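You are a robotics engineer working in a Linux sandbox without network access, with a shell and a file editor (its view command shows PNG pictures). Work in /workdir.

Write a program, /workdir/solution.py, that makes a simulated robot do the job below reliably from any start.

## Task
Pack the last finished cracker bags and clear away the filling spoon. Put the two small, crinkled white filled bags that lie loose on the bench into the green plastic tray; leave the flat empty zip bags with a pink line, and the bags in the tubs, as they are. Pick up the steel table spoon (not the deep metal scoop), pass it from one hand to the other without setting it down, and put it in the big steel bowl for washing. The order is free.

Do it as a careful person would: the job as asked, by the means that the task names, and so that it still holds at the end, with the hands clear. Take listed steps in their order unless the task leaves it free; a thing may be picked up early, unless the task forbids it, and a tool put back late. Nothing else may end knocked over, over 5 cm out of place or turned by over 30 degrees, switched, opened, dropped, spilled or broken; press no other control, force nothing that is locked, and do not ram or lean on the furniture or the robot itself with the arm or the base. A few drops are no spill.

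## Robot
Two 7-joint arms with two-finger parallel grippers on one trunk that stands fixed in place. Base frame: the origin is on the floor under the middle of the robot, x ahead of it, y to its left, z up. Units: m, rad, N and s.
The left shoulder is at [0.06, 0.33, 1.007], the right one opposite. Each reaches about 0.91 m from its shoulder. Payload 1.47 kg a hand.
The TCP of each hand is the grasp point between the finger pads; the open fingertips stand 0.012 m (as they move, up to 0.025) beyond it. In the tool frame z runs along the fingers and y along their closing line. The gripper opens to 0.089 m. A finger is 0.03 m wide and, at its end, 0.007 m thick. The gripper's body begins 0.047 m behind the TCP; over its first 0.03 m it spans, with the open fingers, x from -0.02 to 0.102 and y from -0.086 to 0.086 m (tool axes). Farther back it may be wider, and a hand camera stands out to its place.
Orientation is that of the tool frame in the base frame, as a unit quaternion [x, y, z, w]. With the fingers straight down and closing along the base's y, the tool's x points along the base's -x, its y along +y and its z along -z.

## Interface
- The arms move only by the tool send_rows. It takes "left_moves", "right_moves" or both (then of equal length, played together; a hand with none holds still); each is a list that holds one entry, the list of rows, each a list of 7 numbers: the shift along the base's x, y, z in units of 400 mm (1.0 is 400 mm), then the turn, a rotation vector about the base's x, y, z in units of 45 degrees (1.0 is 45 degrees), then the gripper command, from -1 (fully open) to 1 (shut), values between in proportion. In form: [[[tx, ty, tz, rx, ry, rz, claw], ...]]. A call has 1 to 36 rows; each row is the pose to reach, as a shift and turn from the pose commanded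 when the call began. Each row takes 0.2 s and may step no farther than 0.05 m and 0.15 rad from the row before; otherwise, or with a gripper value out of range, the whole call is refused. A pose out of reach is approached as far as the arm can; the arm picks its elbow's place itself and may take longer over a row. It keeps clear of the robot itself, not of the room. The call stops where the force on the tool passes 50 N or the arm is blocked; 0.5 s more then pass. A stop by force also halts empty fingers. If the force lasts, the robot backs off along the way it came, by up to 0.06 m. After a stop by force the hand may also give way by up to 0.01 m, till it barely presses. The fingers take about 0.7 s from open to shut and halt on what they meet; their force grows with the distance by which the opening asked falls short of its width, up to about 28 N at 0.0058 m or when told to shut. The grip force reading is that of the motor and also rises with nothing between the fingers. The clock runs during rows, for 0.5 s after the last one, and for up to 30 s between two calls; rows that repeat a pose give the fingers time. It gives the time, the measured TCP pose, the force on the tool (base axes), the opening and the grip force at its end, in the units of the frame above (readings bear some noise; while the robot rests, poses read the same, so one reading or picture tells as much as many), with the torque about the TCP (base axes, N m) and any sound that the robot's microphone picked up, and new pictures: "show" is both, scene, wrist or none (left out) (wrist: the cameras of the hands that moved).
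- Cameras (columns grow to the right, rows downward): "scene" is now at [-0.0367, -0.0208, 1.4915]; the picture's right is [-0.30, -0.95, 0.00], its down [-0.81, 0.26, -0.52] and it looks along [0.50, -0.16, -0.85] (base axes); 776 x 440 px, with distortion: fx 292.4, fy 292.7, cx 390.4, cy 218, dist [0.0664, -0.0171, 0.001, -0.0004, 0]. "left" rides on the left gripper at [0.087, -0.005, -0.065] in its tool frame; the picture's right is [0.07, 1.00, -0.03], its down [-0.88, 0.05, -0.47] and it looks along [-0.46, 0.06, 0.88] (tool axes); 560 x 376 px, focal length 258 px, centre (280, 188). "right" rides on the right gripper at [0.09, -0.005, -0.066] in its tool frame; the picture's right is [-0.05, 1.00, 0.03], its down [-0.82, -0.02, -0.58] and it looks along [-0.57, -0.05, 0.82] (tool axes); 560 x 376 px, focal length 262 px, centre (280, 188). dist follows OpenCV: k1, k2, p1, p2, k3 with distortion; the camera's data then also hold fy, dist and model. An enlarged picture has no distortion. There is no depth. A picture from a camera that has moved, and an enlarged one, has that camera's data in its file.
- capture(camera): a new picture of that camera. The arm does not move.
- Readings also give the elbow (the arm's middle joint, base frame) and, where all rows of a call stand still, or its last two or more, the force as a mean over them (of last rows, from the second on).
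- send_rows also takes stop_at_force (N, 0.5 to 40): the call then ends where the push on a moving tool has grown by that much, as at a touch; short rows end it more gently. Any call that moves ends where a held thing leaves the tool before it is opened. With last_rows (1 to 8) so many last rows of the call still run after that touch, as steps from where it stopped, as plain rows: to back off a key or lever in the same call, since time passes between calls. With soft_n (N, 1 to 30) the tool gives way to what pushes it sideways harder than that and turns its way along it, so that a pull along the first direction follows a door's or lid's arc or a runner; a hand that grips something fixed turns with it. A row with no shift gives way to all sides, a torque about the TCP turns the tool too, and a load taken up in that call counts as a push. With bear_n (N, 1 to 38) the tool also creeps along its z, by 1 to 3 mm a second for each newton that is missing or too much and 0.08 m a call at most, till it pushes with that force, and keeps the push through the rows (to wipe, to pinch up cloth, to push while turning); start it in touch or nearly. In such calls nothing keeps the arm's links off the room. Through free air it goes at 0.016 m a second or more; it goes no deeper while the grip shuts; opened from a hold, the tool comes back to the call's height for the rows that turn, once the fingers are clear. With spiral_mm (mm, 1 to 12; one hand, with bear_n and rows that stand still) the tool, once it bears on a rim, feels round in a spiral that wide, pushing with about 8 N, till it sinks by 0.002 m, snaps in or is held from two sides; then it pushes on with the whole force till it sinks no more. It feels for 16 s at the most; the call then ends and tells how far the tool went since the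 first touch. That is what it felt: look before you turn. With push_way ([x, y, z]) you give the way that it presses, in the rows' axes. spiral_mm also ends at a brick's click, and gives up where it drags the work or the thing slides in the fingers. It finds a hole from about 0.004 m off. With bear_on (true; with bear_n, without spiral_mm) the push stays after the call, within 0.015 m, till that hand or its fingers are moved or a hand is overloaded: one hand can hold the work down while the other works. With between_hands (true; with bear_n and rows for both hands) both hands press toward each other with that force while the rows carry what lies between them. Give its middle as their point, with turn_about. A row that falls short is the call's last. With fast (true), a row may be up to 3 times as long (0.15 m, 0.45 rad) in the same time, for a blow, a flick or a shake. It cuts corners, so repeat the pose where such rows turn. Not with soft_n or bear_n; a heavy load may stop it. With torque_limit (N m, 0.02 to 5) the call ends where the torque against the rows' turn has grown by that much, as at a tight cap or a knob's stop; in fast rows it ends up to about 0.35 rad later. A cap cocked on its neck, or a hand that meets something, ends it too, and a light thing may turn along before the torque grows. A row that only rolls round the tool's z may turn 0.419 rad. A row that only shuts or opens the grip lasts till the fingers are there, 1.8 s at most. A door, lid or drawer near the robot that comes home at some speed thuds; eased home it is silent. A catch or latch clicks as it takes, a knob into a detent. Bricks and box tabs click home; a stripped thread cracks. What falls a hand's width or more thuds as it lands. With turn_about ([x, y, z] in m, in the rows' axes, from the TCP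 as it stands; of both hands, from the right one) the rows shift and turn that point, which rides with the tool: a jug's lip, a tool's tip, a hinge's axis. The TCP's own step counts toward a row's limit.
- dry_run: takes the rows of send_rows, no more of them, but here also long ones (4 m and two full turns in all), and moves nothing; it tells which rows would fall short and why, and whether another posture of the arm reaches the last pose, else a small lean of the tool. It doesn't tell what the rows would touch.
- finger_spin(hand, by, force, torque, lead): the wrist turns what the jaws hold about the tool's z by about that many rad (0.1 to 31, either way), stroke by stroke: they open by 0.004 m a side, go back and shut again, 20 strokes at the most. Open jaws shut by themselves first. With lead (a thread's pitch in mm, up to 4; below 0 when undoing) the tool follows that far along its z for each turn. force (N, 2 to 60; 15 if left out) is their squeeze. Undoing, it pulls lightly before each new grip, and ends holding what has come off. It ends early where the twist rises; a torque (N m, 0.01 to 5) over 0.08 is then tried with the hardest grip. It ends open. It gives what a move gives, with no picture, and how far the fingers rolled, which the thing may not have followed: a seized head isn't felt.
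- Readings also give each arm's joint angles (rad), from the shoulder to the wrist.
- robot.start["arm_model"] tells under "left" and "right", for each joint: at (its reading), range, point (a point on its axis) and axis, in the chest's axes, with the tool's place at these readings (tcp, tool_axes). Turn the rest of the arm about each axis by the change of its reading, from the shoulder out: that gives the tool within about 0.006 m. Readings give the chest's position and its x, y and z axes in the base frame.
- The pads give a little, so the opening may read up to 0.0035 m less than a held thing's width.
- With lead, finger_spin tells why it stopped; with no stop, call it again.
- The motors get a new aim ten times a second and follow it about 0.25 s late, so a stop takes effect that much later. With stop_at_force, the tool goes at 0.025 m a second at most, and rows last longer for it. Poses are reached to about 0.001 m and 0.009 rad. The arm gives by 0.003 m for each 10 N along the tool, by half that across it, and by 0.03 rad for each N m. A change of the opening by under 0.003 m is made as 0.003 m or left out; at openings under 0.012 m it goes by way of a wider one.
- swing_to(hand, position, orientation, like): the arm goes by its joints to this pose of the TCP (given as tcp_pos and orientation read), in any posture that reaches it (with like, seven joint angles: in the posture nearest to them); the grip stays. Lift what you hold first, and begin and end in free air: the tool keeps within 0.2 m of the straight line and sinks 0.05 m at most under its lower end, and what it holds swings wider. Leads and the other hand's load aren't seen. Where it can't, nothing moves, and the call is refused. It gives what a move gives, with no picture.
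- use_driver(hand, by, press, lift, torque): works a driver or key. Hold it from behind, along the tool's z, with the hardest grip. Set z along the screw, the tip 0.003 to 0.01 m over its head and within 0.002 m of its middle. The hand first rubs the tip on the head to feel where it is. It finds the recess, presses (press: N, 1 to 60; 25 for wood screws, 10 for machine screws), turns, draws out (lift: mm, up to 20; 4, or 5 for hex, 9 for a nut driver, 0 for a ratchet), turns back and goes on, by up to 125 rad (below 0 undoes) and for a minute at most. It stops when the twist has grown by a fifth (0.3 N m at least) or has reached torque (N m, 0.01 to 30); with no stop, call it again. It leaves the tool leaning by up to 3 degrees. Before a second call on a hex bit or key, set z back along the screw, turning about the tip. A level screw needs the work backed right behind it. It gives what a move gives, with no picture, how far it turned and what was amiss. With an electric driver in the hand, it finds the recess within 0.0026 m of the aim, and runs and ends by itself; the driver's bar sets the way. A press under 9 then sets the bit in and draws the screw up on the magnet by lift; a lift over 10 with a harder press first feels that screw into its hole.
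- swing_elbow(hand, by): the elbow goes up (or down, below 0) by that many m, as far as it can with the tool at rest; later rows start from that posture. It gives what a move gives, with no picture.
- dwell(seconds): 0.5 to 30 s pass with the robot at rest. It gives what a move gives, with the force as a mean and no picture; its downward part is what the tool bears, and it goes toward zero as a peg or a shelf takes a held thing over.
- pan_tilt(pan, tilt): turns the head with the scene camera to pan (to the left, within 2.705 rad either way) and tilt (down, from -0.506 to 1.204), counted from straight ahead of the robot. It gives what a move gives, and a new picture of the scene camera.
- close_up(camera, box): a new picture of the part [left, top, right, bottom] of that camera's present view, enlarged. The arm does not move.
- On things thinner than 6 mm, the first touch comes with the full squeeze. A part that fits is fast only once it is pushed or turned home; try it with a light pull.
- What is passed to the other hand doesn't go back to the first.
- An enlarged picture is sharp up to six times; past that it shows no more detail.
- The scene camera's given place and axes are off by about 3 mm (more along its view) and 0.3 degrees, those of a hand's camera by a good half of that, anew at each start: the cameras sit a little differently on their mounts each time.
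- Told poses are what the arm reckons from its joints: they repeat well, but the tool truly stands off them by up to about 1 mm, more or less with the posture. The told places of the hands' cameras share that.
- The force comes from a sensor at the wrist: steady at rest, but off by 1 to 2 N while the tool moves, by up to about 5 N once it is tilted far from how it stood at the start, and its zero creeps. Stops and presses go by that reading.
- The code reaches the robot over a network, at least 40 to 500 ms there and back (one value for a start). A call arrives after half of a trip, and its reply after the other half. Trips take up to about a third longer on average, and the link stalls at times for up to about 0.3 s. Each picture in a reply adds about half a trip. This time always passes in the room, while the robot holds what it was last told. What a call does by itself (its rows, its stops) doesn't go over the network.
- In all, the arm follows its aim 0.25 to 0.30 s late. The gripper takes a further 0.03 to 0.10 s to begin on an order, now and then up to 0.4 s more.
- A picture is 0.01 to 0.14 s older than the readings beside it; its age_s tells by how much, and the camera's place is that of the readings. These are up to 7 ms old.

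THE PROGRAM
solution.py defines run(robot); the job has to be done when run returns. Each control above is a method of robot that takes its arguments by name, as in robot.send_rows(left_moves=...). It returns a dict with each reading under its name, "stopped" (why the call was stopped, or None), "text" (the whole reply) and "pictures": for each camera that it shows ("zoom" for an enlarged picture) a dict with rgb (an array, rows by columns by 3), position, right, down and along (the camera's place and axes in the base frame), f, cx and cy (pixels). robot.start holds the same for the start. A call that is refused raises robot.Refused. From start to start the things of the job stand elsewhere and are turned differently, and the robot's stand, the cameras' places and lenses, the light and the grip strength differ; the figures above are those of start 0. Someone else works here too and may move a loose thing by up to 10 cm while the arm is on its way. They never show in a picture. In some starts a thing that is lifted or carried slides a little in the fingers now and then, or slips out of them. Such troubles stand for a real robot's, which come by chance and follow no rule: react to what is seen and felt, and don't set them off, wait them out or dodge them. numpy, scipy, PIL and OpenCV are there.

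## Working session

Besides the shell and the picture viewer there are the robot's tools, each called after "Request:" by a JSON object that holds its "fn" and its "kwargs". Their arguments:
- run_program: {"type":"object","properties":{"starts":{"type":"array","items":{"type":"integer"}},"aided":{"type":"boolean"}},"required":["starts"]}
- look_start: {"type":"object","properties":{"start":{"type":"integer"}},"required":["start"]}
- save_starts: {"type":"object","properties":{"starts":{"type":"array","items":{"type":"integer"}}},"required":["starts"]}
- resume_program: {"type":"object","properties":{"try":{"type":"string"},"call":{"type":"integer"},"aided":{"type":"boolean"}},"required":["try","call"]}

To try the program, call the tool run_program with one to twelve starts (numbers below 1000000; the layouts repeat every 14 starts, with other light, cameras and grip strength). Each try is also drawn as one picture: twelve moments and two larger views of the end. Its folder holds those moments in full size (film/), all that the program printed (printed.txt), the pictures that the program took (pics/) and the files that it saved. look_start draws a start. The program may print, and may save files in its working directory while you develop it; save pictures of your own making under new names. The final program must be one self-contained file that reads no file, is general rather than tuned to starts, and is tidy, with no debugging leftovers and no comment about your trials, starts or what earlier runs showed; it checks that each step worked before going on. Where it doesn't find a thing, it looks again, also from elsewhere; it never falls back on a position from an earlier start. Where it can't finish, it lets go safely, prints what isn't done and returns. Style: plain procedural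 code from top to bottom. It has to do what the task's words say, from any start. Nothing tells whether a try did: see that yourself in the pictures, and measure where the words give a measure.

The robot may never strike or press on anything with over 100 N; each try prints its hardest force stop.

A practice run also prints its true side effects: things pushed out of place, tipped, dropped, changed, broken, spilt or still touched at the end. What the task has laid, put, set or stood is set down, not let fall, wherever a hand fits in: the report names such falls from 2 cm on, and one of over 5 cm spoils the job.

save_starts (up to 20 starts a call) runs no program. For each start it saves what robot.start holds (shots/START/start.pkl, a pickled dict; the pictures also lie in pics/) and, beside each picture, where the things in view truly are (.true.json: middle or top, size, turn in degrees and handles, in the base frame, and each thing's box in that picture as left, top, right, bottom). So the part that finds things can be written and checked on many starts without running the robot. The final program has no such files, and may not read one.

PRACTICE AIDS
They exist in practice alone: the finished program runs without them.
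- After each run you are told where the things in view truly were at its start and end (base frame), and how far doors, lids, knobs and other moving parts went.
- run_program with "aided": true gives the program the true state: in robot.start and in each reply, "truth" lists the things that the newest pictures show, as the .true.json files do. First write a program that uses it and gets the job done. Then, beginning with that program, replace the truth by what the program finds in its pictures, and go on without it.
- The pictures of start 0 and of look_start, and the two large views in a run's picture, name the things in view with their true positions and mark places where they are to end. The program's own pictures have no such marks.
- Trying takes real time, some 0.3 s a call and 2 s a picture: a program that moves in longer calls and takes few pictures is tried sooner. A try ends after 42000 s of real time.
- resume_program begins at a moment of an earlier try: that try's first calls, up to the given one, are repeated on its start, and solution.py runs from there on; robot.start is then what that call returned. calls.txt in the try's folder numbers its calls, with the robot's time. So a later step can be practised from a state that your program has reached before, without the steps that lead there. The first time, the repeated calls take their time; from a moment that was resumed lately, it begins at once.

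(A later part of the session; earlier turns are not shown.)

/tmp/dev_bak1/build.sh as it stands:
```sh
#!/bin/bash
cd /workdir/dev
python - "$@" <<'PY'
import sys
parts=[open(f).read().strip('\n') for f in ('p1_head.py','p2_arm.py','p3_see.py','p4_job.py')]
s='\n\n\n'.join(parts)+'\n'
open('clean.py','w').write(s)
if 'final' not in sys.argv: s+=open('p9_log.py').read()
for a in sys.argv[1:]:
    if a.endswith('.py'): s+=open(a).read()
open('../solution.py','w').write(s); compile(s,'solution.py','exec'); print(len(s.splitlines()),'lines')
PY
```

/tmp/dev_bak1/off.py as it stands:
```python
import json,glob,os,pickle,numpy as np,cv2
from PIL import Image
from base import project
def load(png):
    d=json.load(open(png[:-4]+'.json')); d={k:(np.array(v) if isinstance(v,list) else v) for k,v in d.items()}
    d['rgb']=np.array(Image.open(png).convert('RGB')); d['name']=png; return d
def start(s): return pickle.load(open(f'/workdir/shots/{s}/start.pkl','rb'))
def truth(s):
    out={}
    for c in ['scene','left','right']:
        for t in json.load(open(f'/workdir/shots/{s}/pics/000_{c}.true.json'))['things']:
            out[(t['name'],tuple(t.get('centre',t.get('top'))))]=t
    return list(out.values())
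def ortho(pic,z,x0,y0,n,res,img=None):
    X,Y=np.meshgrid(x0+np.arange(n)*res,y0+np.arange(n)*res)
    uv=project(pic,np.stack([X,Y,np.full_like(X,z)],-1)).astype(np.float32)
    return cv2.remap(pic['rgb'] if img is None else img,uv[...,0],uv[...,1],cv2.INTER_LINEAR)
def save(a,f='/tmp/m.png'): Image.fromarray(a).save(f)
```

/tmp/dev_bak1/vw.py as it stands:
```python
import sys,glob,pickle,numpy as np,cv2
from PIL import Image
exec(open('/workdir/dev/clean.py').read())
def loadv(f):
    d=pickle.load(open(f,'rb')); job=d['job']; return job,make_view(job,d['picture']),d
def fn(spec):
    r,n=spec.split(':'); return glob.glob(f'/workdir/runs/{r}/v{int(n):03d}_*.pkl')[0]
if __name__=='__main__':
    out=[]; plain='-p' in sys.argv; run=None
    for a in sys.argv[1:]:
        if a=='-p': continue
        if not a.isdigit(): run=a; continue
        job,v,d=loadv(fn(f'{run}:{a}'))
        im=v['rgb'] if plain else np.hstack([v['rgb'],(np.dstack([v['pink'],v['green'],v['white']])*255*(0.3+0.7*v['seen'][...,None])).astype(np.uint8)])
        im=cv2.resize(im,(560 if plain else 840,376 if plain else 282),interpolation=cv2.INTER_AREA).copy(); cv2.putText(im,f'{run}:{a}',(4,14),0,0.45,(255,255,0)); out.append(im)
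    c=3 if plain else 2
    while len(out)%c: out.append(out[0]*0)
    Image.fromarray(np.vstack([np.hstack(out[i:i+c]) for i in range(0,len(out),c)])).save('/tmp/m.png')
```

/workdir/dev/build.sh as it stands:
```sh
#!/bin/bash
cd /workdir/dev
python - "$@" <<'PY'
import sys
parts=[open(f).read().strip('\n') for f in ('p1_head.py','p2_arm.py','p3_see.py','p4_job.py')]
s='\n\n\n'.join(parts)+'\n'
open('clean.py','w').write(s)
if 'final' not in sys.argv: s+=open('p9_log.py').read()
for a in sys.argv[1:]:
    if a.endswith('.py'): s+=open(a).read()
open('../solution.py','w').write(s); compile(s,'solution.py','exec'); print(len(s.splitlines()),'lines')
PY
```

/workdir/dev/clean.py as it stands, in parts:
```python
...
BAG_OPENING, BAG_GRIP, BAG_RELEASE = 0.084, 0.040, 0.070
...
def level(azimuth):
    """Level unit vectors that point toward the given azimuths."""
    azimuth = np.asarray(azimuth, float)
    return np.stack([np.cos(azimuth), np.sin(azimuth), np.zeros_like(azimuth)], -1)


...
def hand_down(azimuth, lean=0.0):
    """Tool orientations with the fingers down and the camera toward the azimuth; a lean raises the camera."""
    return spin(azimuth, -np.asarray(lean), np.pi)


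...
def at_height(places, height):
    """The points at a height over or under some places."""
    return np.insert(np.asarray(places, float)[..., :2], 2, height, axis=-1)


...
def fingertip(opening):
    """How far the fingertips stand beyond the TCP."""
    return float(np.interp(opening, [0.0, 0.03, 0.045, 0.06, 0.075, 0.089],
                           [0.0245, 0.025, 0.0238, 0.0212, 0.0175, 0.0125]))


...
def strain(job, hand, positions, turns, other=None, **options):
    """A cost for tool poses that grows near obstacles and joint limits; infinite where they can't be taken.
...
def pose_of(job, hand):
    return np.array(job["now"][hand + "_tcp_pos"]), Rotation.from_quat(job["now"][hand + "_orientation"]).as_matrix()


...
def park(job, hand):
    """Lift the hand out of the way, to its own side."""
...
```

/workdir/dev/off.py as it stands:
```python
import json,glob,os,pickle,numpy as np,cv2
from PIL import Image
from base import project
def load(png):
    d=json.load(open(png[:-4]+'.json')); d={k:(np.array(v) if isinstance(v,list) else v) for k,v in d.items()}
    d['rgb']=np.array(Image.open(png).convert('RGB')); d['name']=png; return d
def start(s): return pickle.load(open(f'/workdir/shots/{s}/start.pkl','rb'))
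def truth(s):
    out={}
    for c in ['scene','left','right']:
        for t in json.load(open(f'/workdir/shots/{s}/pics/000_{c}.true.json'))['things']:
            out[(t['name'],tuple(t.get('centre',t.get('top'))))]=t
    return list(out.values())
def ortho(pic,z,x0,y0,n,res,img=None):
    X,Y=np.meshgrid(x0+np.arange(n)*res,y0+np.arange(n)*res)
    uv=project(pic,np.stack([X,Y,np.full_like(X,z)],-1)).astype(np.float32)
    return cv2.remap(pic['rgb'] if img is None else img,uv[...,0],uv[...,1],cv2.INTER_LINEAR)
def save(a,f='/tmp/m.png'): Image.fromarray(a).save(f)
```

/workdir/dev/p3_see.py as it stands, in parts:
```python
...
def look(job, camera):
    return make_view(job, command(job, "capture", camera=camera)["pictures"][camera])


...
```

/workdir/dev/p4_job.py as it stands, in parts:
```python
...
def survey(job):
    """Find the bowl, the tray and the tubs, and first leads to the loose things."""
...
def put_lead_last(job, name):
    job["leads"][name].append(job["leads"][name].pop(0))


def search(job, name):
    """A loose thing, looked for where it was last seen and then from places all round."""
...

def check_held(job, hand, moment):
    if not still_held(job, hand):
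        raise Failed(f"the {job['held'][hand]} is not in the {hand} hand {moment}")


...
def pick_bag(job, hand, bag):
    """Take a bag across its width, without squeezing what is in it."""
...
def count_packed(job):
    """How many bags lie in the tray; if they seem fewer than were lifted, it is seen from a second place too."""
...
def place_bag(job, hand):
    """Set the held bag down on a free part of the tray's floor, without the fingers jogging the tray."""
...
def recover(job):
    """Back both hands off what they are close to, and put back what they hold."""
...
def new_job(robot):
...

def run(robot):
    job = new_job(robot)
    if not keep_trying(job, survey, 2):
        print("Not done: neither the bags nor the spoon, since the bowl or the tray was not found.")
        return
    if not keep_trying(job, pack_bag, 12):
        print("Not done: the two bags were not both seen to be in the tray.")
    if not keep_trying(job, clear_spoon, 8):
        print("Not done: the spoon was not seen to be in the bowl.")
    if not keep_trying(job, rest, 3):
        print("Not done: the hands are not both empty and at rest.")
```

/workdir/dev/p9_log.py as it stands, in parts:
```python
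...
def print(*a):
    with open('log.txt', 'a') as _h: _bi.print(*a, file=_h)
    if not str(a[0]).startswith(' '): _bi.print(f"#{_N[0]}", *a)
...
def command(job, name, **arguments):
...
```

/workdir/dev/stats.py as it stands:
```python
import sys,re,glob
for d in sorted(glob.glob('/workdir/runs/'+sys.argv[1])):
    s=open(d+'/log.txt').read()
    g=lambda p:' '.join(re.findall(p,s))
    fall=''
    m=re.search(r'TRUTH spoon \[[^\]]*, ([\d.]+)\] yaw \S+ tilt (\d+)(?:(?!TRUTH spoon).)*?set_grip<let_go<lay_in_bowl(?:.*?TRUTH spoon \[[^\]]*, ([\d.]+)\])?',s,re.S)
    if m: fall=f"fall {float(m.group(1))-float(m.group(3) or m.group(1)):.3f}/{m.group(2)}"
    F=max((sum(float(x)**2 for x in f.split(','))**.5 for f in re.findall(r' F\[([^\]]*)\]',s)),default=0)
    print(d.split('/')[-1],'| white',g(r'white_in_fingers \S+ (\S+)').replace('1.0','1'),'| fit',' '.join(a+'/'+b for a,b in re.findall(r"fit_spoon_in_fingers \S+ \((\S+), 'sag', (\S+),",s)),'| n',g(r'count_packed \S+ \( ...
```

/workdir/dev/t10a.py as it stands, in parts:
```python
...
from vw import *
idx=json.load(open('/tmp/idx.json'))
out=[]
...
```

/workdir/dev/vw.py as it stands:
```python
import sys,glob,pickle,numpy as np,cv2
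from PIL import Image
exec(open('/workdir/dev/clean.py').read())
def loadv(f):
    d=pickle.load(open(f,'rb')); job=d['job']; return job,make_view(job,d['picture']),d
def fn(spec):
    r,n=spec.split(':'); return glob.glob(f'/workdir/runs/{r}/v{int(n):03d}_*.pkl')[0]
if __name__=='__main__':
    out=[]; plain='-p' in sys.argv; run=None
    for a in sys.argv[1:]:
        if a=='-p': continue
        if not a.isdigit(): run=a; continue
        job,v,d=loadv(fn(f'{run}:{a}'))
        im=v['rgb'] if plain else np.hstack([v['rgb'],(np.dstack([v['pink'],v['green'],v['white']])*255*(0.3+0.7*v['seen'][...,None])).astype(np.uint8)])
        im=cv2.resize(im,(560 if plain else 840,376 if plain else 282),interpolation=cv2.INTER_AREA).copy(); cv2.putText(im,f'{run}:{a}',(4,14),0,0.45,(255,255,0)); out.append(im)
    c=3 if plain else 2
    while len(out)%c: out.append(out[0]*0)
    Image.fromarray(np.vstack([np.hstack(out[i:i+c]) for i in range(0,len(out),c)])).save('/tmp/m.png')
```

```bash
cd /workdir/runs; grep -v "^<class\|^{\|truth" 004_start0/printed.txt | cut -c1-200 | head -50; echo; for d in 01[0158]* 020*; do grep -h "set_grip<pick_bag.*w0.0[34]\|set_grip<descend_and_grip.*w0.03" $d/log.txt | sed 's/.* w\(0[0-9.]*\) g\([0-9.]*\).*/\1:\2/' | tr '\n' ' '; done
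```

```text
left go [0.36 0.25 1.15] way 0 ik 0.0 2.55 err [-0.0001  0.0002 -0.0002] 0.007 stop  F [-0.2, -0.8, -0.1] w 0.0889 
      q [1.035, -0.625, -0.485, 1.983, -0.274, 1.719, -2.55] pred [ 1.05 -0.63 -0.49  1.98 -0.28  1.72 -2.55]
right go [ 0.438 -0.179  0.95 ] way 1 ik 0.0 2.32 err [0.0005 0.0006 0.0001] 0.004 stop  F [0.1, -0.1, 0.3] w 0.0889 
      q [0.405, -0.188, -0.021, 2.293, -0.009, 1.035, 0.616] pred [ 0.44 -0.19 -0.06  2.29 -0.01  1.04  0.62]
right grip 0.035 -> 0.0347 0.1 F [0.0, -0.4, -0.3] None
right go [ 0.438 -0.179  0.8  ] way 0 ik 0.0 0.61 err [-0.0003 -0.0001 -0.0004] 0.003 stop  F [0.2, -0.1, 0.4] w 0.0347 
      q [0.394, 0.098, -0.014, 2.475, 0.002, 0.571, 0.609] pred [ 0.4   0.1  -0.02  2.47  0.    0.57  0.6 ]
right go [ 0.438 -0.179  0.75 ] way 0 ik 0.0 0.61 err [ 0.0002 -0.0003  0.0006] 0.003 stop  F [-0.1, -0.2, 0.1] w 0.0347 
      q [0.391, 0.241, -0.01, 2.482, 0.005, 0.419, 0.604] pred [ 0.39  0.24 -0.01  2.48  0.01  0.42  0.6 ]
right grip 0.0 -> 0.007 27.8 F [-0.1, 0.2, -0.3] None
right go [ 0.438 -0.179  0.8  ] way 0 ik 0.0 0.61 err [-0.0003 -0.0002 -0.0003] 0.002 stop  F [0.1, -0.3, -0.5] w 0.007 
      q [0.391, 0.098, -0.01, 2.475, 0.002, 0.569, 0.609] pred [ 0.39  0.1  -0.01  2.47  0.    0.57  0.61]
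[{'name': 'spoon', 'centre': [0.427, -0.177, 0.781], 'size': [0.189, 0.039, 0.018], 'yaw': -13.0, 'tilt': 2, 'foot_top_z': [0.771, 0.79], 'handles': [[0.401, -0.171, 0.78]]}]
right go [ 0.38 -0.1   0.95] way 0 ik 0.0 0.83 err [-0.0002  0.0008  0.0004] 0.002 stop  F [0.1, -0.1, -0.5] w 0.007 
      q [0.572, -0.232, 0.051, 2.334, 0.014, 1.038, 0.843] pred [ 0.51 -0.23  0.11  2.34  0.03  1.04  0.83]
right go [ 0.36 -0.05  1.  ] way 0 ik 0.0 2.55 err [ 0.0009  0.     -0.0004] 0.004 stop  F [-0.3, 0.0, -0.8] w 0.007 
      q [1.478, -0.597, -1.272, 2.71, 1.461, 0.962, -2.559] pred [ 1.49 -0.63 -1.28  2.71  1.44  0.93 -2.55]
   spoon [{'name': 'spoon', 'centre': [0.361, -0.032, 0.989], 'size': [0.189, 0.039, 0.018], 'yaw': 158.0, 'tilt': 90, 'foot_top_z': [0.894, 1.083], 'handles': [[0.361, -0.031, 0.962]]}]
left grip 0.05 -> 0.0499 0.0 F [0.2, -0.3, 0.1] None
left go [0.36 0.15 1.1 ] way 0 ik 0.0 2.48 err [0.0001 0.0002 0.0001] 0.006 stop  F [0.1, 2.1, 0.7] w 0.0499 
      q [1.031, -0.993, -1.038, 2.702, 0.927, 0.97, -1.957] pred [ 1.03 -0.99 -1.04  2.7   0.94  0.98 -1.96]
left go [0.36  0.042 0.935] way 0 ik 0.0 2.7 err [0.0002 0.     0.0003] 0.007 stop  F [0.5, 2.5, 0.8] w 0.0499 
      q [1.81, -1.005, -1.634, 2.693, 1.253, 0.602, -2.69] pred [ 1.81 -0.98 -1.63  2.69  1.28  0.62 -2.7 ]
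   spoon [{'name': 'spoon', 'centre': [0.361, -0.032, 0.989], 'size': [0.189, 0.039, 0.018], 'yaw': 142.0, 'tilt': 90, 'foot_top_z': [0.894, 1.083], 'handles': [[0.361, -0.031, 0.962]]}]
left go [ 0.36  -0.038  0.935] way 0 ik 0.0 2.98 err [-0.0008 -0.0003 -0.0002] 0.003 stop  F [0.3, 2.3, 0.9] w 0.0499 
      q [2.15, -1.131, -1.642, 2.552, 1.6, 0.408, -2.986] pred [ 2.15 -1.13 -1.64  2.55  1.6   0.4  -2.98]
   spoon [{'name': 'spoon', 'centre': [0.361, -0.032, 0.989], 'size': [0.189, 0.039, 0.018], 'yaw': 141.0, 'tilt': 90, 'foot_top_z': [0.894, 1.083], 'handles': [[0.361, -0.031, 0.962]]}]
left grip 0.0 -> 0.0137 25.1 F [1.9, 0.2, 0.7] None
[-2.0, 1.7, -0.5] 0.007
right grip 0.05 -> 0.0499 0.2 F [-0.5, 0.0, -0.2] None
[0.0, 2.3, 0.9] 0.0137
right go [ 0.36 -0.15  1.  ] way 0 ik 0.0 2.49 err [-0.0003  0.     -0.0001] 0.004 stop  F [-0.3, 0.3, -0.3] w 0.0499 
      q [1.126, -0.656, -1.316, 2.731, 1.077, 1.148, -2.389] pred [ 1.13 -0.67 -1.32  2.73  1.07  1.14 -2.38]
   spoon [{'name': 'spoon', 'centre': [0.359, -0.03, 0.989], 'size': [0.189, 0.039, 0.018], 'yaw': 163.0, 'tilt': 90, 'foot_top_z': [0.894, 1.083], 'handles': [[0.359, -0.03, 0.962]]}]
right go [ 0.36 -0.3   1.1 ] way 0 ik 0.0 2.26 err [ 0.0004 -0.0009  0.0004] 0.004 stop  F [-0.5, 0.1, -0.1] w 0.0499 
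      q [0.424, -0.606, -0.223, 2.183, -0.126, 1.555, -1.401] pred [ 0.41 -0.61 -0.21  2.19 -0.12  1.55 -1.4 ]
left go [0.39  0.162 1.05 ] way 0 ik 0.0 2.81 err [0.0005 0.0002 0.0006] 0.004 stop  F [0.5, 1.9, 0.4] w 0.0137 
      q [1.194, -0.923, -1.286, 2.637, 0.881, 0.977, -2.1] pred [ 1.2  -0.93 -1.29  2.64  0.87  0.98 -2.1 ]
left go [0.34  0.162 0.95 ] way 0 ik 0.0 1.98 err [ 0.0005 -0.0005  0.0002] 0.003 stop  F [-0.1, -0.3, -0.3] w 0.0137 
      q [0.351, -0.483, 0.173, 2.541, 0.091, 1.077, 0.461] pred [ 0.35 -0.48  0.17  2.54  0.09  1.08  0.46]
   spoon [{'name': 'spoon', 'centre': [0.393, 0.161, 0.958], 'size': [0.189, 0.039, 0.018], 'yaw': 0.0, 'tilt': 179, 'foot_top_z': [0.949, 0.967], 'handles': [[0.367, 0.161, 0.959]]}]
left go [0.34  0.162 0.85 ] way 0 ik 0.0 0.47 err [ 0.0001  0.0001 -0.0011] 0.007 stop  F [-0.3, -0.3, -0.4] w 0.0137 
      q [0.342, -0.291, 0.204, 2.707, 0.091, 0.728, 0.468] pred [ 0.35 -0.3   0.2   2.71  0.09  0.72  0.47]
left go [0.34  0.162 0.76 ] way 0 ik 0.0 0.55 err [-0.0002 -0.0002  0.005 ] 0.003 stop stopped in row 9 (left hand): the force on the tool changed by as much F [-0.1, -0.1, -0.3] w 0.0137 
      q [0.314, -0.007, 0.229, 2.763, 0.0, 0.386, 0.545] pred [ 0.31  0.01  0.22  2.76 -0.01  0.36  0.55]
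   spoon [{'name': 'spoon', 'centre': [0.392, 0.161, 0.774], 'size': [0.189, 0.039, 0.018], 'yaw': 0.0, 'tilt': 179, 'foot_top_z': [0.764, 0.784], 'handles': [[0.366, 0.161, 0.774]]}]
left grip 0.035 -> 0.0347 0.1 F [2.6, 0.4, 2.5] None
left go [0.34  0.162 1.   ] way 0 ik 0.0 0.5 err [-0.0013  0.0007 -0.001 ] 0.003 stop  F [0.0, -0.4, -0.3] w 0.0347 
      q [0.332, -0.529, 0.175, 2.431, 0.094, 1.234, 0.452] pred [ 0.33 -0.52  0.18  2.42  0.09  1.23  0.45]
   spoon [{'name': 'spoon', 'centre': [0.388, 0.16, 0.769], 'size': [0.189, 0.039, 0.018], 'yaw': 2.0, 'tilt': 177, 'foot_top_z': [0.757, 0.781], 'handles': [[0.361, 0.16, 0.768]]}]

0.0397:0.6 0.0376:1.0 0.0399:0.4 0.0396:0.7 0.0399:1.0 0.0376:1.0 0.0396:0.2 0.0396:0.4 0.0379:1.2 0.0388:0.0 0.0395:0.3 0.0395:1.3 0.04:0.8 0.0404:0.6 0.04:0.5 0.0405:0.1 0.04:0.7 0.0396:0.2 0.0403:0.9 0.0377:0.0 0.04:0.9 0.0403:0.3 0.04:0.5 0.04:0.8 0.04:0.9 0.04:0.4 0.0376:0.7 0.0399:0.5 0.0377:1.0 0.0401:0.6 0.0399:0.1 0.0399:0.7 0.0405:0.6 0.0396:0.8 0.0405:0.5 0.0396:0.3 0.0376:0.4 0.04:0.5 0.0394:0.6 0.0377:0.4 0.0405:0.4 0.04:0.4 0.0403:0.7 0.0403:0.0 0.0399:0.9 0.0381:0.7 0.04:1.0 0.0404:0.4 0.0403:0.6 0.04:0.5 0.0375:1.1 0.04:0.2 0.04:0.7 0.038:1.0 0.0405:0.5 0.04:0.4 0.0403:0.6 0.0403:0.4 0.0396:0.5 0.0399:1.0 0.0376:1.2 0.0396:0.5 0.04:1.1 0.0403:0.7 0.0401:0.2 0.0405:0.4 0.0376:0.9 0.0403:0.5 0.0403:0.9 0.0396:0.7 0.0403:0.4 0.0375:0.5 0.04:0.4 0.038:0.8 0.0404:0.4 0.04:0.1 0.0395:0.4 0.04:0.8 0.0403:0.1 0.0401:0.5 0.0396:1.0 0.0401:0.6 0.0401:1.0 0.0403:0.8 0.0381:0.6 0.04:0.2 0.0381:0.6 0.0405:0.7 0.0395:0.5 0.0405:0.1 0.0381:0.8 0.0399:0.4 0.038:0.8 0.0395:0.9 0.04:0.6 0.038:0.3 0.04:1.0 0.04:0.6 0.0396:0.2 0.0401:1.3 0.0377:1.2 0.0403:0.6 0.0403:0.2 0.0399:0.7 0.0403:0.2 0.0401:1.0 0.0396:0.8 
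```

```bash
cd /workdir/runs; tail -n +6 003_start0/printed.txt | cut -c1-260 | head -50
```

```text
right move [ 0.4  -0.1   0.95] err [ 0.0002 -0.0002 -0.0007] 0.004 stop None F [0.1, -0.2, 0.3] w 0.0889 q [1.124, -0.197, -0.504, 2.278, -0.11, 1.045, -2.457]
right move [ 0.4  -0.1   0.85] err [0.0006 0.0003 0.0003] 0.007 stop None F [0.2, 0.2, 0.3] w 0.0889 q [1.114, -0.017, -0.518, 2.428, -0.016, 0.724, -2.534]
right grip 0.089 -> 0.0889 0.0 F [-0.1, 0.1, 0.2] None
right move [ 0.34 -0.1   0.76] err [-0.0007  0.     -0.0006] 0.004 stop None F [0.1, 0.4, -0.2] w 0.0889 q [1.131, 0.117, -0.422, 2.641, 0.133, 0.4, -2.552]
right move [ 0.34 -0.1   0.72] err [0.0005 0.     0.0153] 0.003 stop stopped in row 4 (right hand): the force on the tool changed by as much as was asked; the commanded pose now lies on the row's line, as far along as the tool got F [-0.1, -0.2, -0.1] w 0.0889
time: 8.3
left_tcp_pos: [0.3577, 0.1615, 1.1513]
left_orientation: [-0.002, 1.0, -0.001, -0.001]
left_contact_force: [0.0, -0.5, 0.0]
left_ft_torque: [0.08, 0.0, 0.01]
left_width: 0.0889
left_grasp_force: 0.1
left_joint angles: [1.112, -0.469, -0.419, 1.909, -0.183, 1.665, -2.423]
left_elbow: [0.0389, 0.4199, 1.29]
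right_tcp_pos: [0.3405, -0.1, 0.7353]
right_orientation: [-0.001, 1.0, -0.001, 0.001]
right_contact_force: [-0.1, -0.2, -0.1]
right_ft_torque: [0.03, -0.02, 0.0]
right_width: 0.0889
right_grasp_force: 0.3
right_joint angles: [1.152, 0.216, -0.414, 2.628, 0.267, 0.325, -2.649]
right_elbow: [0.124, -0.2381, 1.283]
right joints allow a turn about the tool's z of: [6.283, -0.524]
chest position: [-0.0, 0.0, 1.0072]
chest axes: [[1.0, 0.0, 0.0], [0.0, 1.0, 0.0], [0.0, 0.0, 1.0]]
head pan, tilt: [-0.309, 1.018]
stopped in row 4 (right hand): the force on the tool changed by as much as was asked; the commanded pose now lies on the row's line, as far along as the tool got
right move [ 0.34 -0.1   0.78] err [-0.0003  0.0001  0.0007] 0.004 stop None F [-0.3, 0.1, -0.3] w 0.0889 q [1.199, 0.037, -0.504, 2.641, 0.033, 0.466, -2.478]
right grip 0.06 -> 0.0601 0.0 F [-0.4, -0.2, 0.1] None
right move [ 0.34 -0.1   0.76] err [-0.0003 -0.0003 -0.0004] 0.008 stop None F [-0.3, 0.0, -0.1] w 0.0601 q [1.182, 0.12, -0.473, 2.637, 0.152, 0.407, -2.567]
right move [ 0.34 -0.1   0.72] err [-0.0003 -0.0004  0.0241] 0.002 stop stopped in row 3 (right hand): the force on the tool changed by as much as was asked; the commanded pose now lies on the row's line, as far along as the tool got F [-0.1, -0.7, 1.4] w 0.06
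time: 13.1
left_tcp_pos: [0.3577, 0.1614, 1.1513]
left_orientation: [-0.002, 1.0, -0.001, -0.001]
left_contact_force: [-0.2, -0.6, -0.1]
left_ft_torque: [0.08, -0.03, 0.02]
left_width: 0.0889
left_grasp_force: 0.1
left_joint angles: [1.112, -0.469, -0.419, 1.909, -0.183, 1.665, -2.423]
left_elbow: [0.0389, 0.4199, 1.29]
right_tcp_pos: [0.3397, -0.1004, 0.7441]
right_orientation: [0.0, 1.0, 0.0, 0.001]
right_contact_force: [-0.1, -0.7, 1.4]
right_ft_torque: [0.04, 0.02, 0.01]
right_width: 0.0601
right_grasp_force: 0.1
right_joint angles: [1.161, 0.18, -0.433, 2.637, 0.218, 0.349, -2.613]
right_elbow: [0.1201, -0.248, 1.287]
right joints allow a turn about the tool's z of: [6.283, -0.524]
chest position: [-0.0, -0.0001, 1.0072]
```

```bash
cd /workdir/runs; grep "^right \(grip\|move\)\|bag" 003_start0/printed.txt | tail -n +14 | cut -c1-130 | head -50
```

```text
right move [ 0.34 -0.1   0.76] err [ 0.0005 -0.0002 -0.0003] 0.007 stop None F [-0.2, 0.1, 0.3] w 0.03 q [1.171, 0.122, -0.464, 2.
right move [ 0.34 -0.1   0.72] err [ 0.0004 -0.0006  0.028 ] 0.006 stop stopped in row 2 (right hand): the force on the tool chang
right move [ 0.34 -0.1   0.78] err [-0.0003  0.0004  0.0001] 0.006 stop None F [0.4, 0.3, 0.1] w 0.03 q [1.183, 0.038, -0.487, 2.6
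right grip 0.0 -> 0.0 22.5 F [-0.2, 0.0, 0.2] None
right move [ 0.34 -0.1   0.76] err [ 0.0003 -0.0001  0.0001] 0.007 stop None F [0.2, 0.4, 0.5] w 0.0 q [1.173, 0.119, -0.461, 2.63
right move [ 0.34 -0.1   0.72] err [ 0.     -0.0006  0.0274] 0.007 stop stopped in row 3 (right hand): the force on the tool chang
right move [ 0.34 -0.1   0.78] err [-0.0002  0.0003  0.0001] 0.007 stop None F [-0.2, -0.2, 0.1] w 0.0 q [1.161, 0.04, -0.466, 2.6
right grip 0.089 -> 0.0889 0.0 F [-0.1, 0.0, -0.1] None
right move [ 0.4  -0.12  0.85] err [-0.0003  0.0004  0.    ] 0.004 stop None F [-0.2, 0.0, 0.1] w 0.0889 q [1.075, -0.056, -0.52, 
right move [ 0.439 -0.039  0.833] err [-0.0004 -0.0002 -0.0005] 0.004 stop None F [-0.6, -0.3, 0.2] w 0.0889 q [1.182, 0.255, -0.5
right move [ 0.439 -0.039  0.748] err [ 0.0004  0.0005 -0.0001] 0.003 stop None F [-0.4, 0.5, 0.7] w 0.0889 q [1.087, 0.456, -0.41
right grip 0.075 -> 0.0749 0.1 F [-0.1, 0.9, 0.6] None
right grip 0.068 -> 0.0679 0.0 F [-0.2, 1.1, 0.5] None
right grip 0.064 -> 0.064 0.1 F [-0.3, 0.9, 0.2] None
right grip 0.06 -> 0.0601 0.1 F [-0.2, 0.8, 0.6] None
right grip 0.056 -> 0.053 0.3 F [-0.3, 0.8, 0.5] None
right grip 0.052 -> 0.0503 0.3 F [0.0, 0.8, 1.0] None
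right move [ 0.439 -0.039  0.813] err [ 0.0002 -0.0011 -0.0002] 0.003 stop None F [0.2, -0.3, -0.1] w 0.0503 q [1.159, 0.295, -0.5
right grip 0.0 -> 0.0023 12.5 F [-0.3, -0.1, 0.1] None
right move [ 0.439 -0.039  0.75 ] err [0.0012 0.0019 0.0046] 0.011 stop None F [-1.1, -0.4, 8.3] w 0.0023 q [1.126, 0.445, -0.457,
right grip 0.089 -> 0.0889 0.0 F [-0.1, 0.0, 0.4] None
right move [ 0.439 -0.039  0.833] err [-0.0019 -0.0013 -0.0053] 0.006 stop None F [0.0, 0.5, -0.1] w 0.0889 q [1.173, 0.258, -0.52
```

```bash
cd /workdir/dev; python stats.py '0[12][08]_start*' | cut -d'|' -f1,2 | grep -v "white *$" | tr '\n' ';'; echo; grep -h "TRUTH fresh" ../runs/020_start66/log.txt | head -8; export OMP_NUM_THREADS=1; cat ../runs/020_start69/calls.txt | sed -n 48,54p | cut -c1-150; python vw.py -p 018_start66 17 20 020_start66 17 20 020_start51 21 24
```

```text
018_start108 | white 1 1 1 1 ;018_start28 | white 1 1 1 1 ;018_start30 | white 1 1 1 1 ;018_start43 | white 1 1 1 1 ;018_start49 | white 1 1 1 1 ;018_start55 | white 1 1 1 1 ;018_start66 | white 1 0.51 1 1 0.96 0.42 ;018_start67 | white 1 1 1 1 ;018_start80 | white 1 1 1 1 ;018_start81 | white 1 1 1 1 ;018_start94 | white 1 1 1 1 ;018_start95 | white 1 1 1 1 ;020_start109 | white 1 1 1 1 ;020_start122 | white 1 1 1 1 ;020_start34 | white 1 1 1 1 ;020_start43 | white 1 1 1 1 ;020_start45 | white 1 1 1 1 ;020_start46 | white 1 1 1 1 ;020_start47 | white 1 1 1 1 ;020_start50 | white 1 1 1 1 ;020_start51 | white 0.91 0.75 1 1 ;020_start66 | white 1 1 1 1 ;020_start69 | white 1 1 1 0.87 ;020_start94 | white 1 1 1 1 ;
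        TRUTH fresh cracker bag [0.228, 0.648, 0.739] yaw 93.0 tilt 0
        TRUTH fresh cracker bag [0.368, 0.693, 0.739] yaw 72.0 tilt 0
        TRUTH fresh cracker bag [0.37, 0.695, 0.742] yaw None tilt None
        TRUTH fresh cracker bag [0.369, 0.694, 0.823] yaw None tilt None
        TRUTH fresh cracker bag [0.564, 0.34, 0.915] yaw None tilt None
        TRUTH fresh cracker bag [0.557, 0.337, 0.838] yaw None tilt None
        TRUTH fresh cracker bag [0.556, 0.337, 0.798] yaw None tilt None
        TRUTH fresh cracker bag [0.557, 0.337, 0.748] yaw None tilt None
48 145.5 s send_rows
49 146.8 s send_rows
50 147.0 s capture
51 148.7 s send_rows
52 150.7 s send_rows
53 150.9 s capture
54 154.2 s send_rowsTraceback (most recent call last):
  File "/workdir/dev/vw.py", line 13, in <module>
    job,v,d=loadv(fn(f'{run}:{a}'))
                  ~~^^^^^^^^^^^^^^
  File "/workdir/dev/vw.py", line 7, in fn
    r,n=spec.split(':'); return glob.glob(f'/workdir/runs/{r}/v{int(n):03d}_*.pkl')[0]
                                ~~~~~~~~~~~~~~~~~~~~~~~~~~~~~~~~~~~~~~~~~~~~~~~~~~~^^^
IndexError: list index out of range
```

View /tmp/m.png

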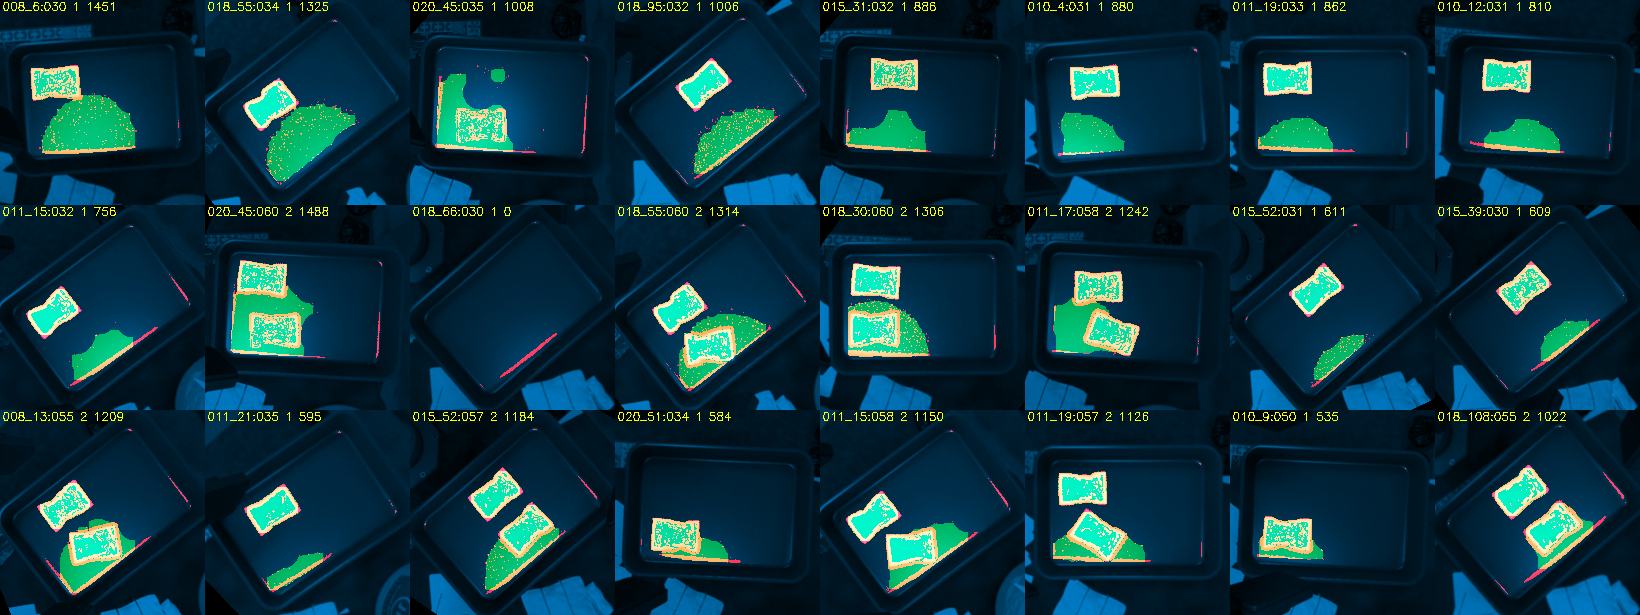

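```bash
cd /workdir/dev; export OMP_NUM_THREADS=1; a=$(grep -h "look<pick_bag\|look<still_held\|relocate<place_bag" ../runs/018_start66/log.txt | grep capture | sed 's/ *#\([0-9]*\).*/\1/' | tr '\n' ' '); b=$(grep -h "look<pick_bag\|look<still_held\|relocate<place_bag" ../runs/020_start51/log.txt | grep capture | head -3 | sed 's/ *#\([0-9]*\).*/\1/' | tr '\n' ' '); echo $a / $b; python vw.py -p 018_start66 $a 020_start51 $b
```

```text
17 20 22 41 44 46 65 68 70 / 21 24 26
```

View /tmp/m.png

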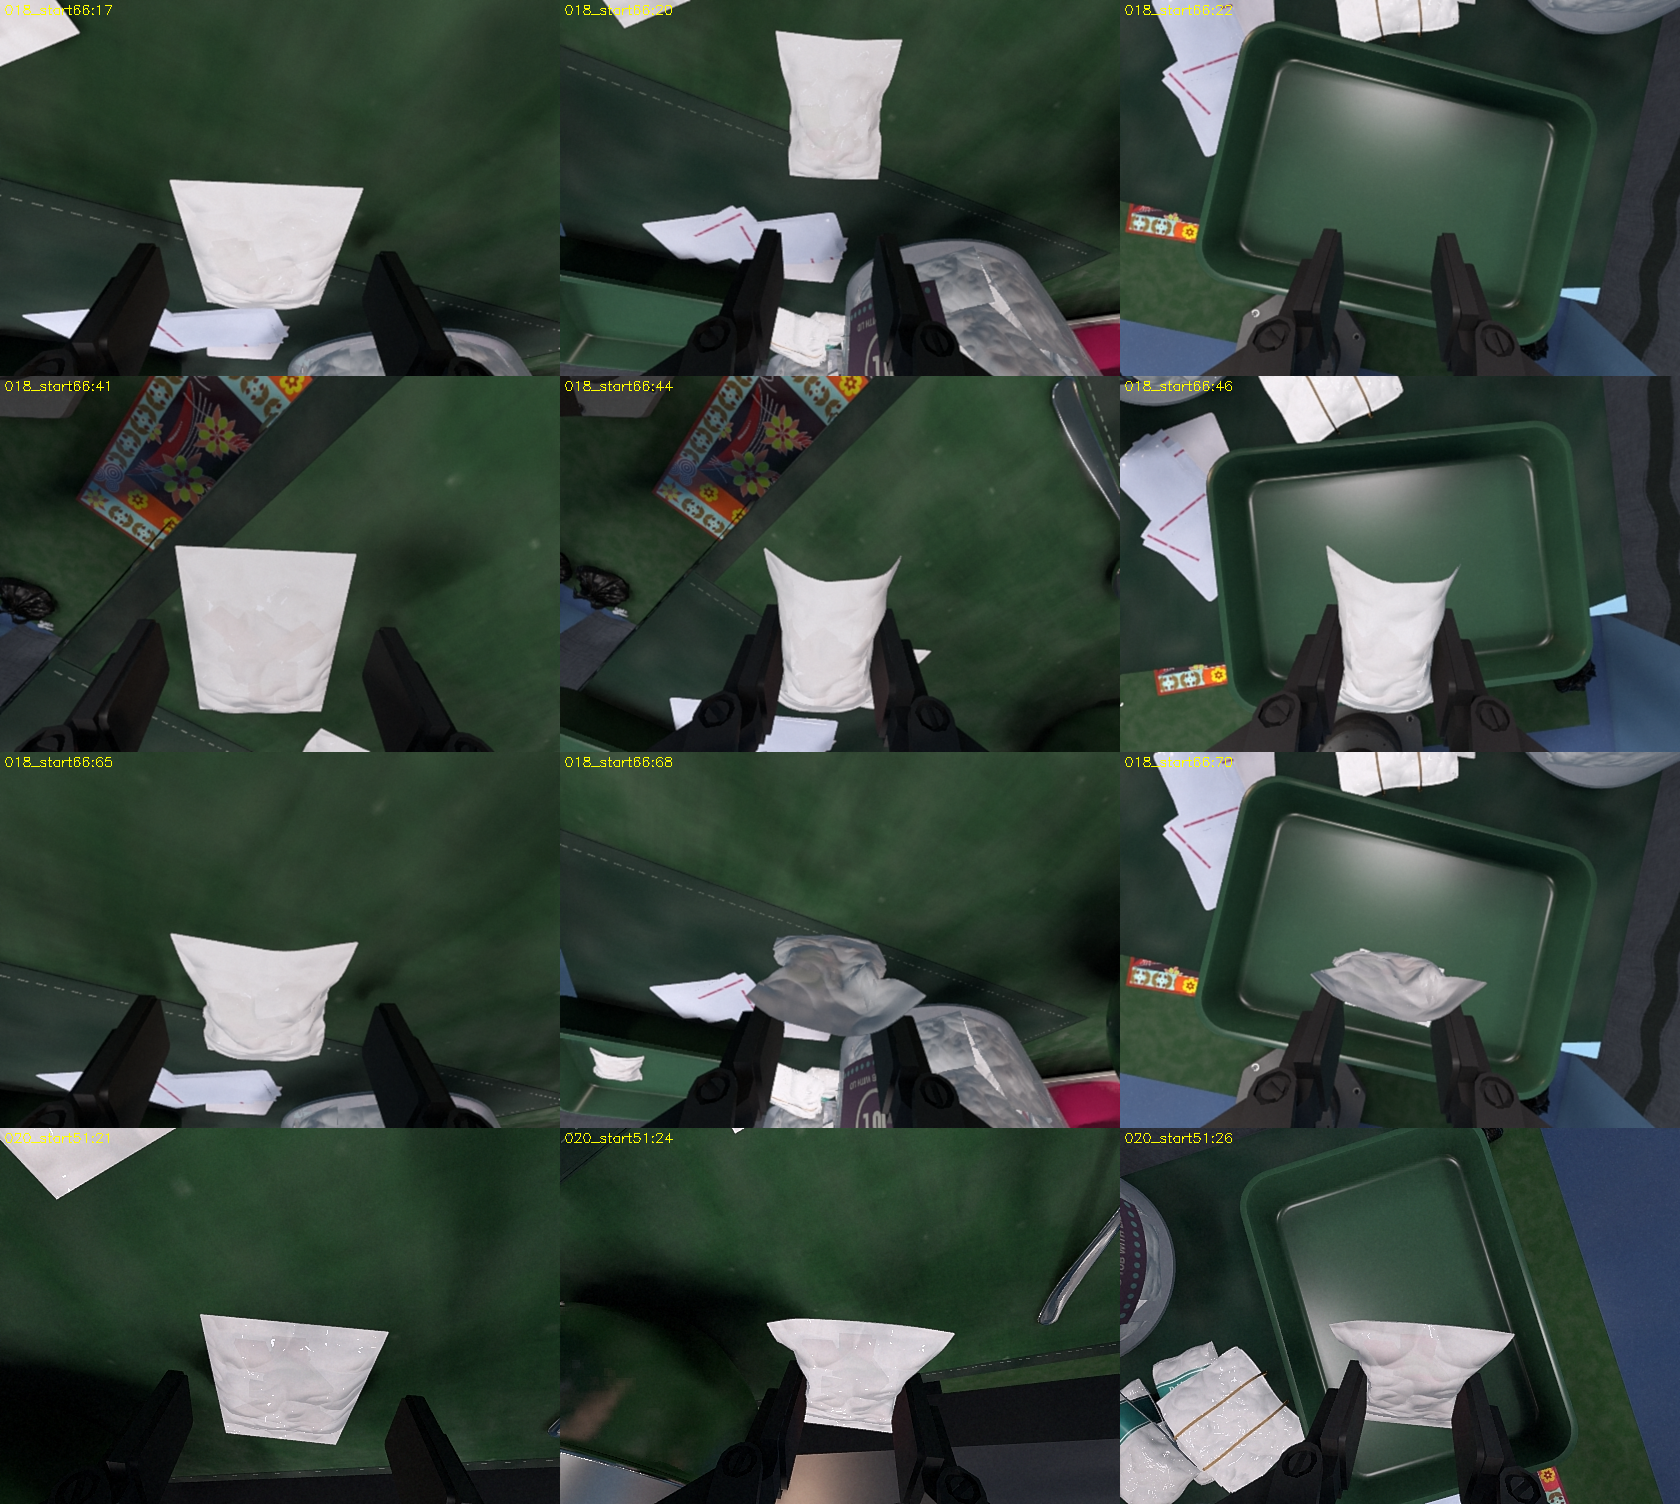

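```bash
cd /workdir/dev; export OMP_NUM_THREADS=1 OPENBLAS_NUM_THREADS=1; cat > t13.py <<'E'
import json,re,collections,os
from vw import *
idx=json.load(open('/tmp/idx.json')); R=collections.defaultdict(list)
for f,v in idx.items():
    if v['who'][:4]!=['look','still_held','check_held','pick_bag'] or not re.search(sys.argv[1],f): continue
    d=pickle.load(open(f,'rb')); job=d['job']; p,T=pose_of(job,d['cam']); n=int(os.path.basename(f)[1:4])
    s=open(os.path.dirname(f)+'/log.txt').read(); seg=s[s.index(f'#{n-1} t='):s.index(f'#{n} t=')]
    cs=[np.array(eval(c)) for c in re.findall(r'TRUTH fresh cracker bag (\[.*?\])',seg)]
    g=re.search(r' g([\d.]+) ',seg).group(1)
    if not cs: continue
    tip=p+0.024*T[:,2]; c=min(cs,key=lambda c:np.linalg.norm(c-tip))
    R[round(np.degrees(np.arcsin(T[2,0]))/5)*5].append((round((c-tip)[2]*1000),int(f.split('start')[1].split('/')[0])%14))
for k in sorted(R): print(k,len(R[k]),' '.join(f'{a}/L{b}' for a,b in sorted(R[k])))
E
python t13.py .
```

```text
-15 5 -78/L10 -17/L10 -2/L9 -1/L9 1/L10
0 84 7/L1 8/L2 8/L2 8/L2 8/L4 8/L8 8/L10 8/L10 9/L0 9/L0 9/L1 9/L1 9/L1 9/L1 9/L3 9/L3 9/L4 9/L4 9/L5 9/L5 9/L5 9/L5 9/L6 9/L7 9/L9 9/L10 9/L10 9/L10 9/L10 9/L10 9/L10 9/L11 9/L11 9/L11 9/L11 9/L11 9/L11 10/L0 10/L0 10/L1 10/L1 10/L3 10/L3 10/L4 10/L6 10/L6 10/L7 10/L7 10/L8 10/L8 10/L10 10/L10 10/L10 10/L10 10/L10 10/L10 10/L10 10/L10 10/L11 10/L11 10/L11 10/L11 10/L11 10/L11 10/L12 10/L12 11/L2 11/L3 11/L3 11/L6 11/L7 11/L8 11/L8 11/L8 11/L10 11/L10 11/L10 11/L10 11/L11 11/L11 11/L11 11/L11 11/L11 12/L11
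15 6 -5/L13 -1/L13 0/L9 0/L13 0/L13 2/L1
30 2 -82/L13 -16/L13
40 2 -19/L13 -5/L13
```

```bash
cd /workdir/dev; export OMP_NUM_THREADS=1 OPENBLAS_NUM_THREADS=1; python - <<'E'
from off import start
import itertools
starts=[0,2,3,4,5,6,9,12,14,16,17,18]
cfg=list(itertools.product([-15,15,30,40],[0.040,0.032,0.024]))
T={tuple(round(float(x),3) for x in start(s)['right_tcp_pos'])+(round(float(start(s)['pictures']['scene']['f']),1),):c for s,c in zip(starts,cfg)}
assert len(T)==12
open('x_lean.py','w').write('''

_T = %r
def run(robot):
    global bag_grasps, BAG_GRIP
    lean, BAG_GRIP = _T[tuple(round(float(x), 3) for x in robot.start['right_tcp_pos']) + (round(float(robot.start['pictures']['scene']['f']), 1),)]
    print('config', lean, BAG_GRIP); lean = np.radians(lean)
    def bag_grasps(job, hand, bag):
        yaw = np.array([bag["yaw"], bag["yaw"] + np.pi]); turns = hand_down(yaw, lean)
        positions = at_height(bag["place"], job["bench"] + 0.0005 + 0.013 * abs(np.sin(lean))) + 0.008 * np.sign(lean) * level(yaw) - fingertip(0.03) * turns[:, :, 2]
        return positions, turns, strain(job, hand, positions, turns, opening=BAG_OPENING)
    job = new_job(robot); survey(job); hand = job["packing hand"] = "right"; park(job, "left")
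    def state():
        r = command(job, "capture", camera=hand); p, T = pose_of(job, hand); tip = p + 0.024 * T[:, 2]
        c = min((np.array(t['centre']) for t in r['truth'] if t['name'] == 'fresh cracker bag'), key=lambda c: np.linalg.norm(c - tip), default=np.zeros(3))
        return round((c - tip)[2] * 1000), r[hand + '_grasp_force']
    for _ in range(2):
        try:
            pick_bag(job, hand, search(job, "bag")); a = state()
            command(job, "send_rows", right_moves=[[[0, 0, z / 0.4, 0, 0, 0, job["claw"][hand]] for z in [0.1, 0.1, 0, 0] * 3]], fast=True)
            print('lifted', a, 'shaken', state()); check_held(job, hand, "after shake")
            place_bag(job, hand); put_lead_last(job, "bag"); print('count', count_packed(job))
        except Failed as e: print('failed', e); recover(job)
''' % T)
E
./build.sh x_lean.py
```

```text
1483 lines
```

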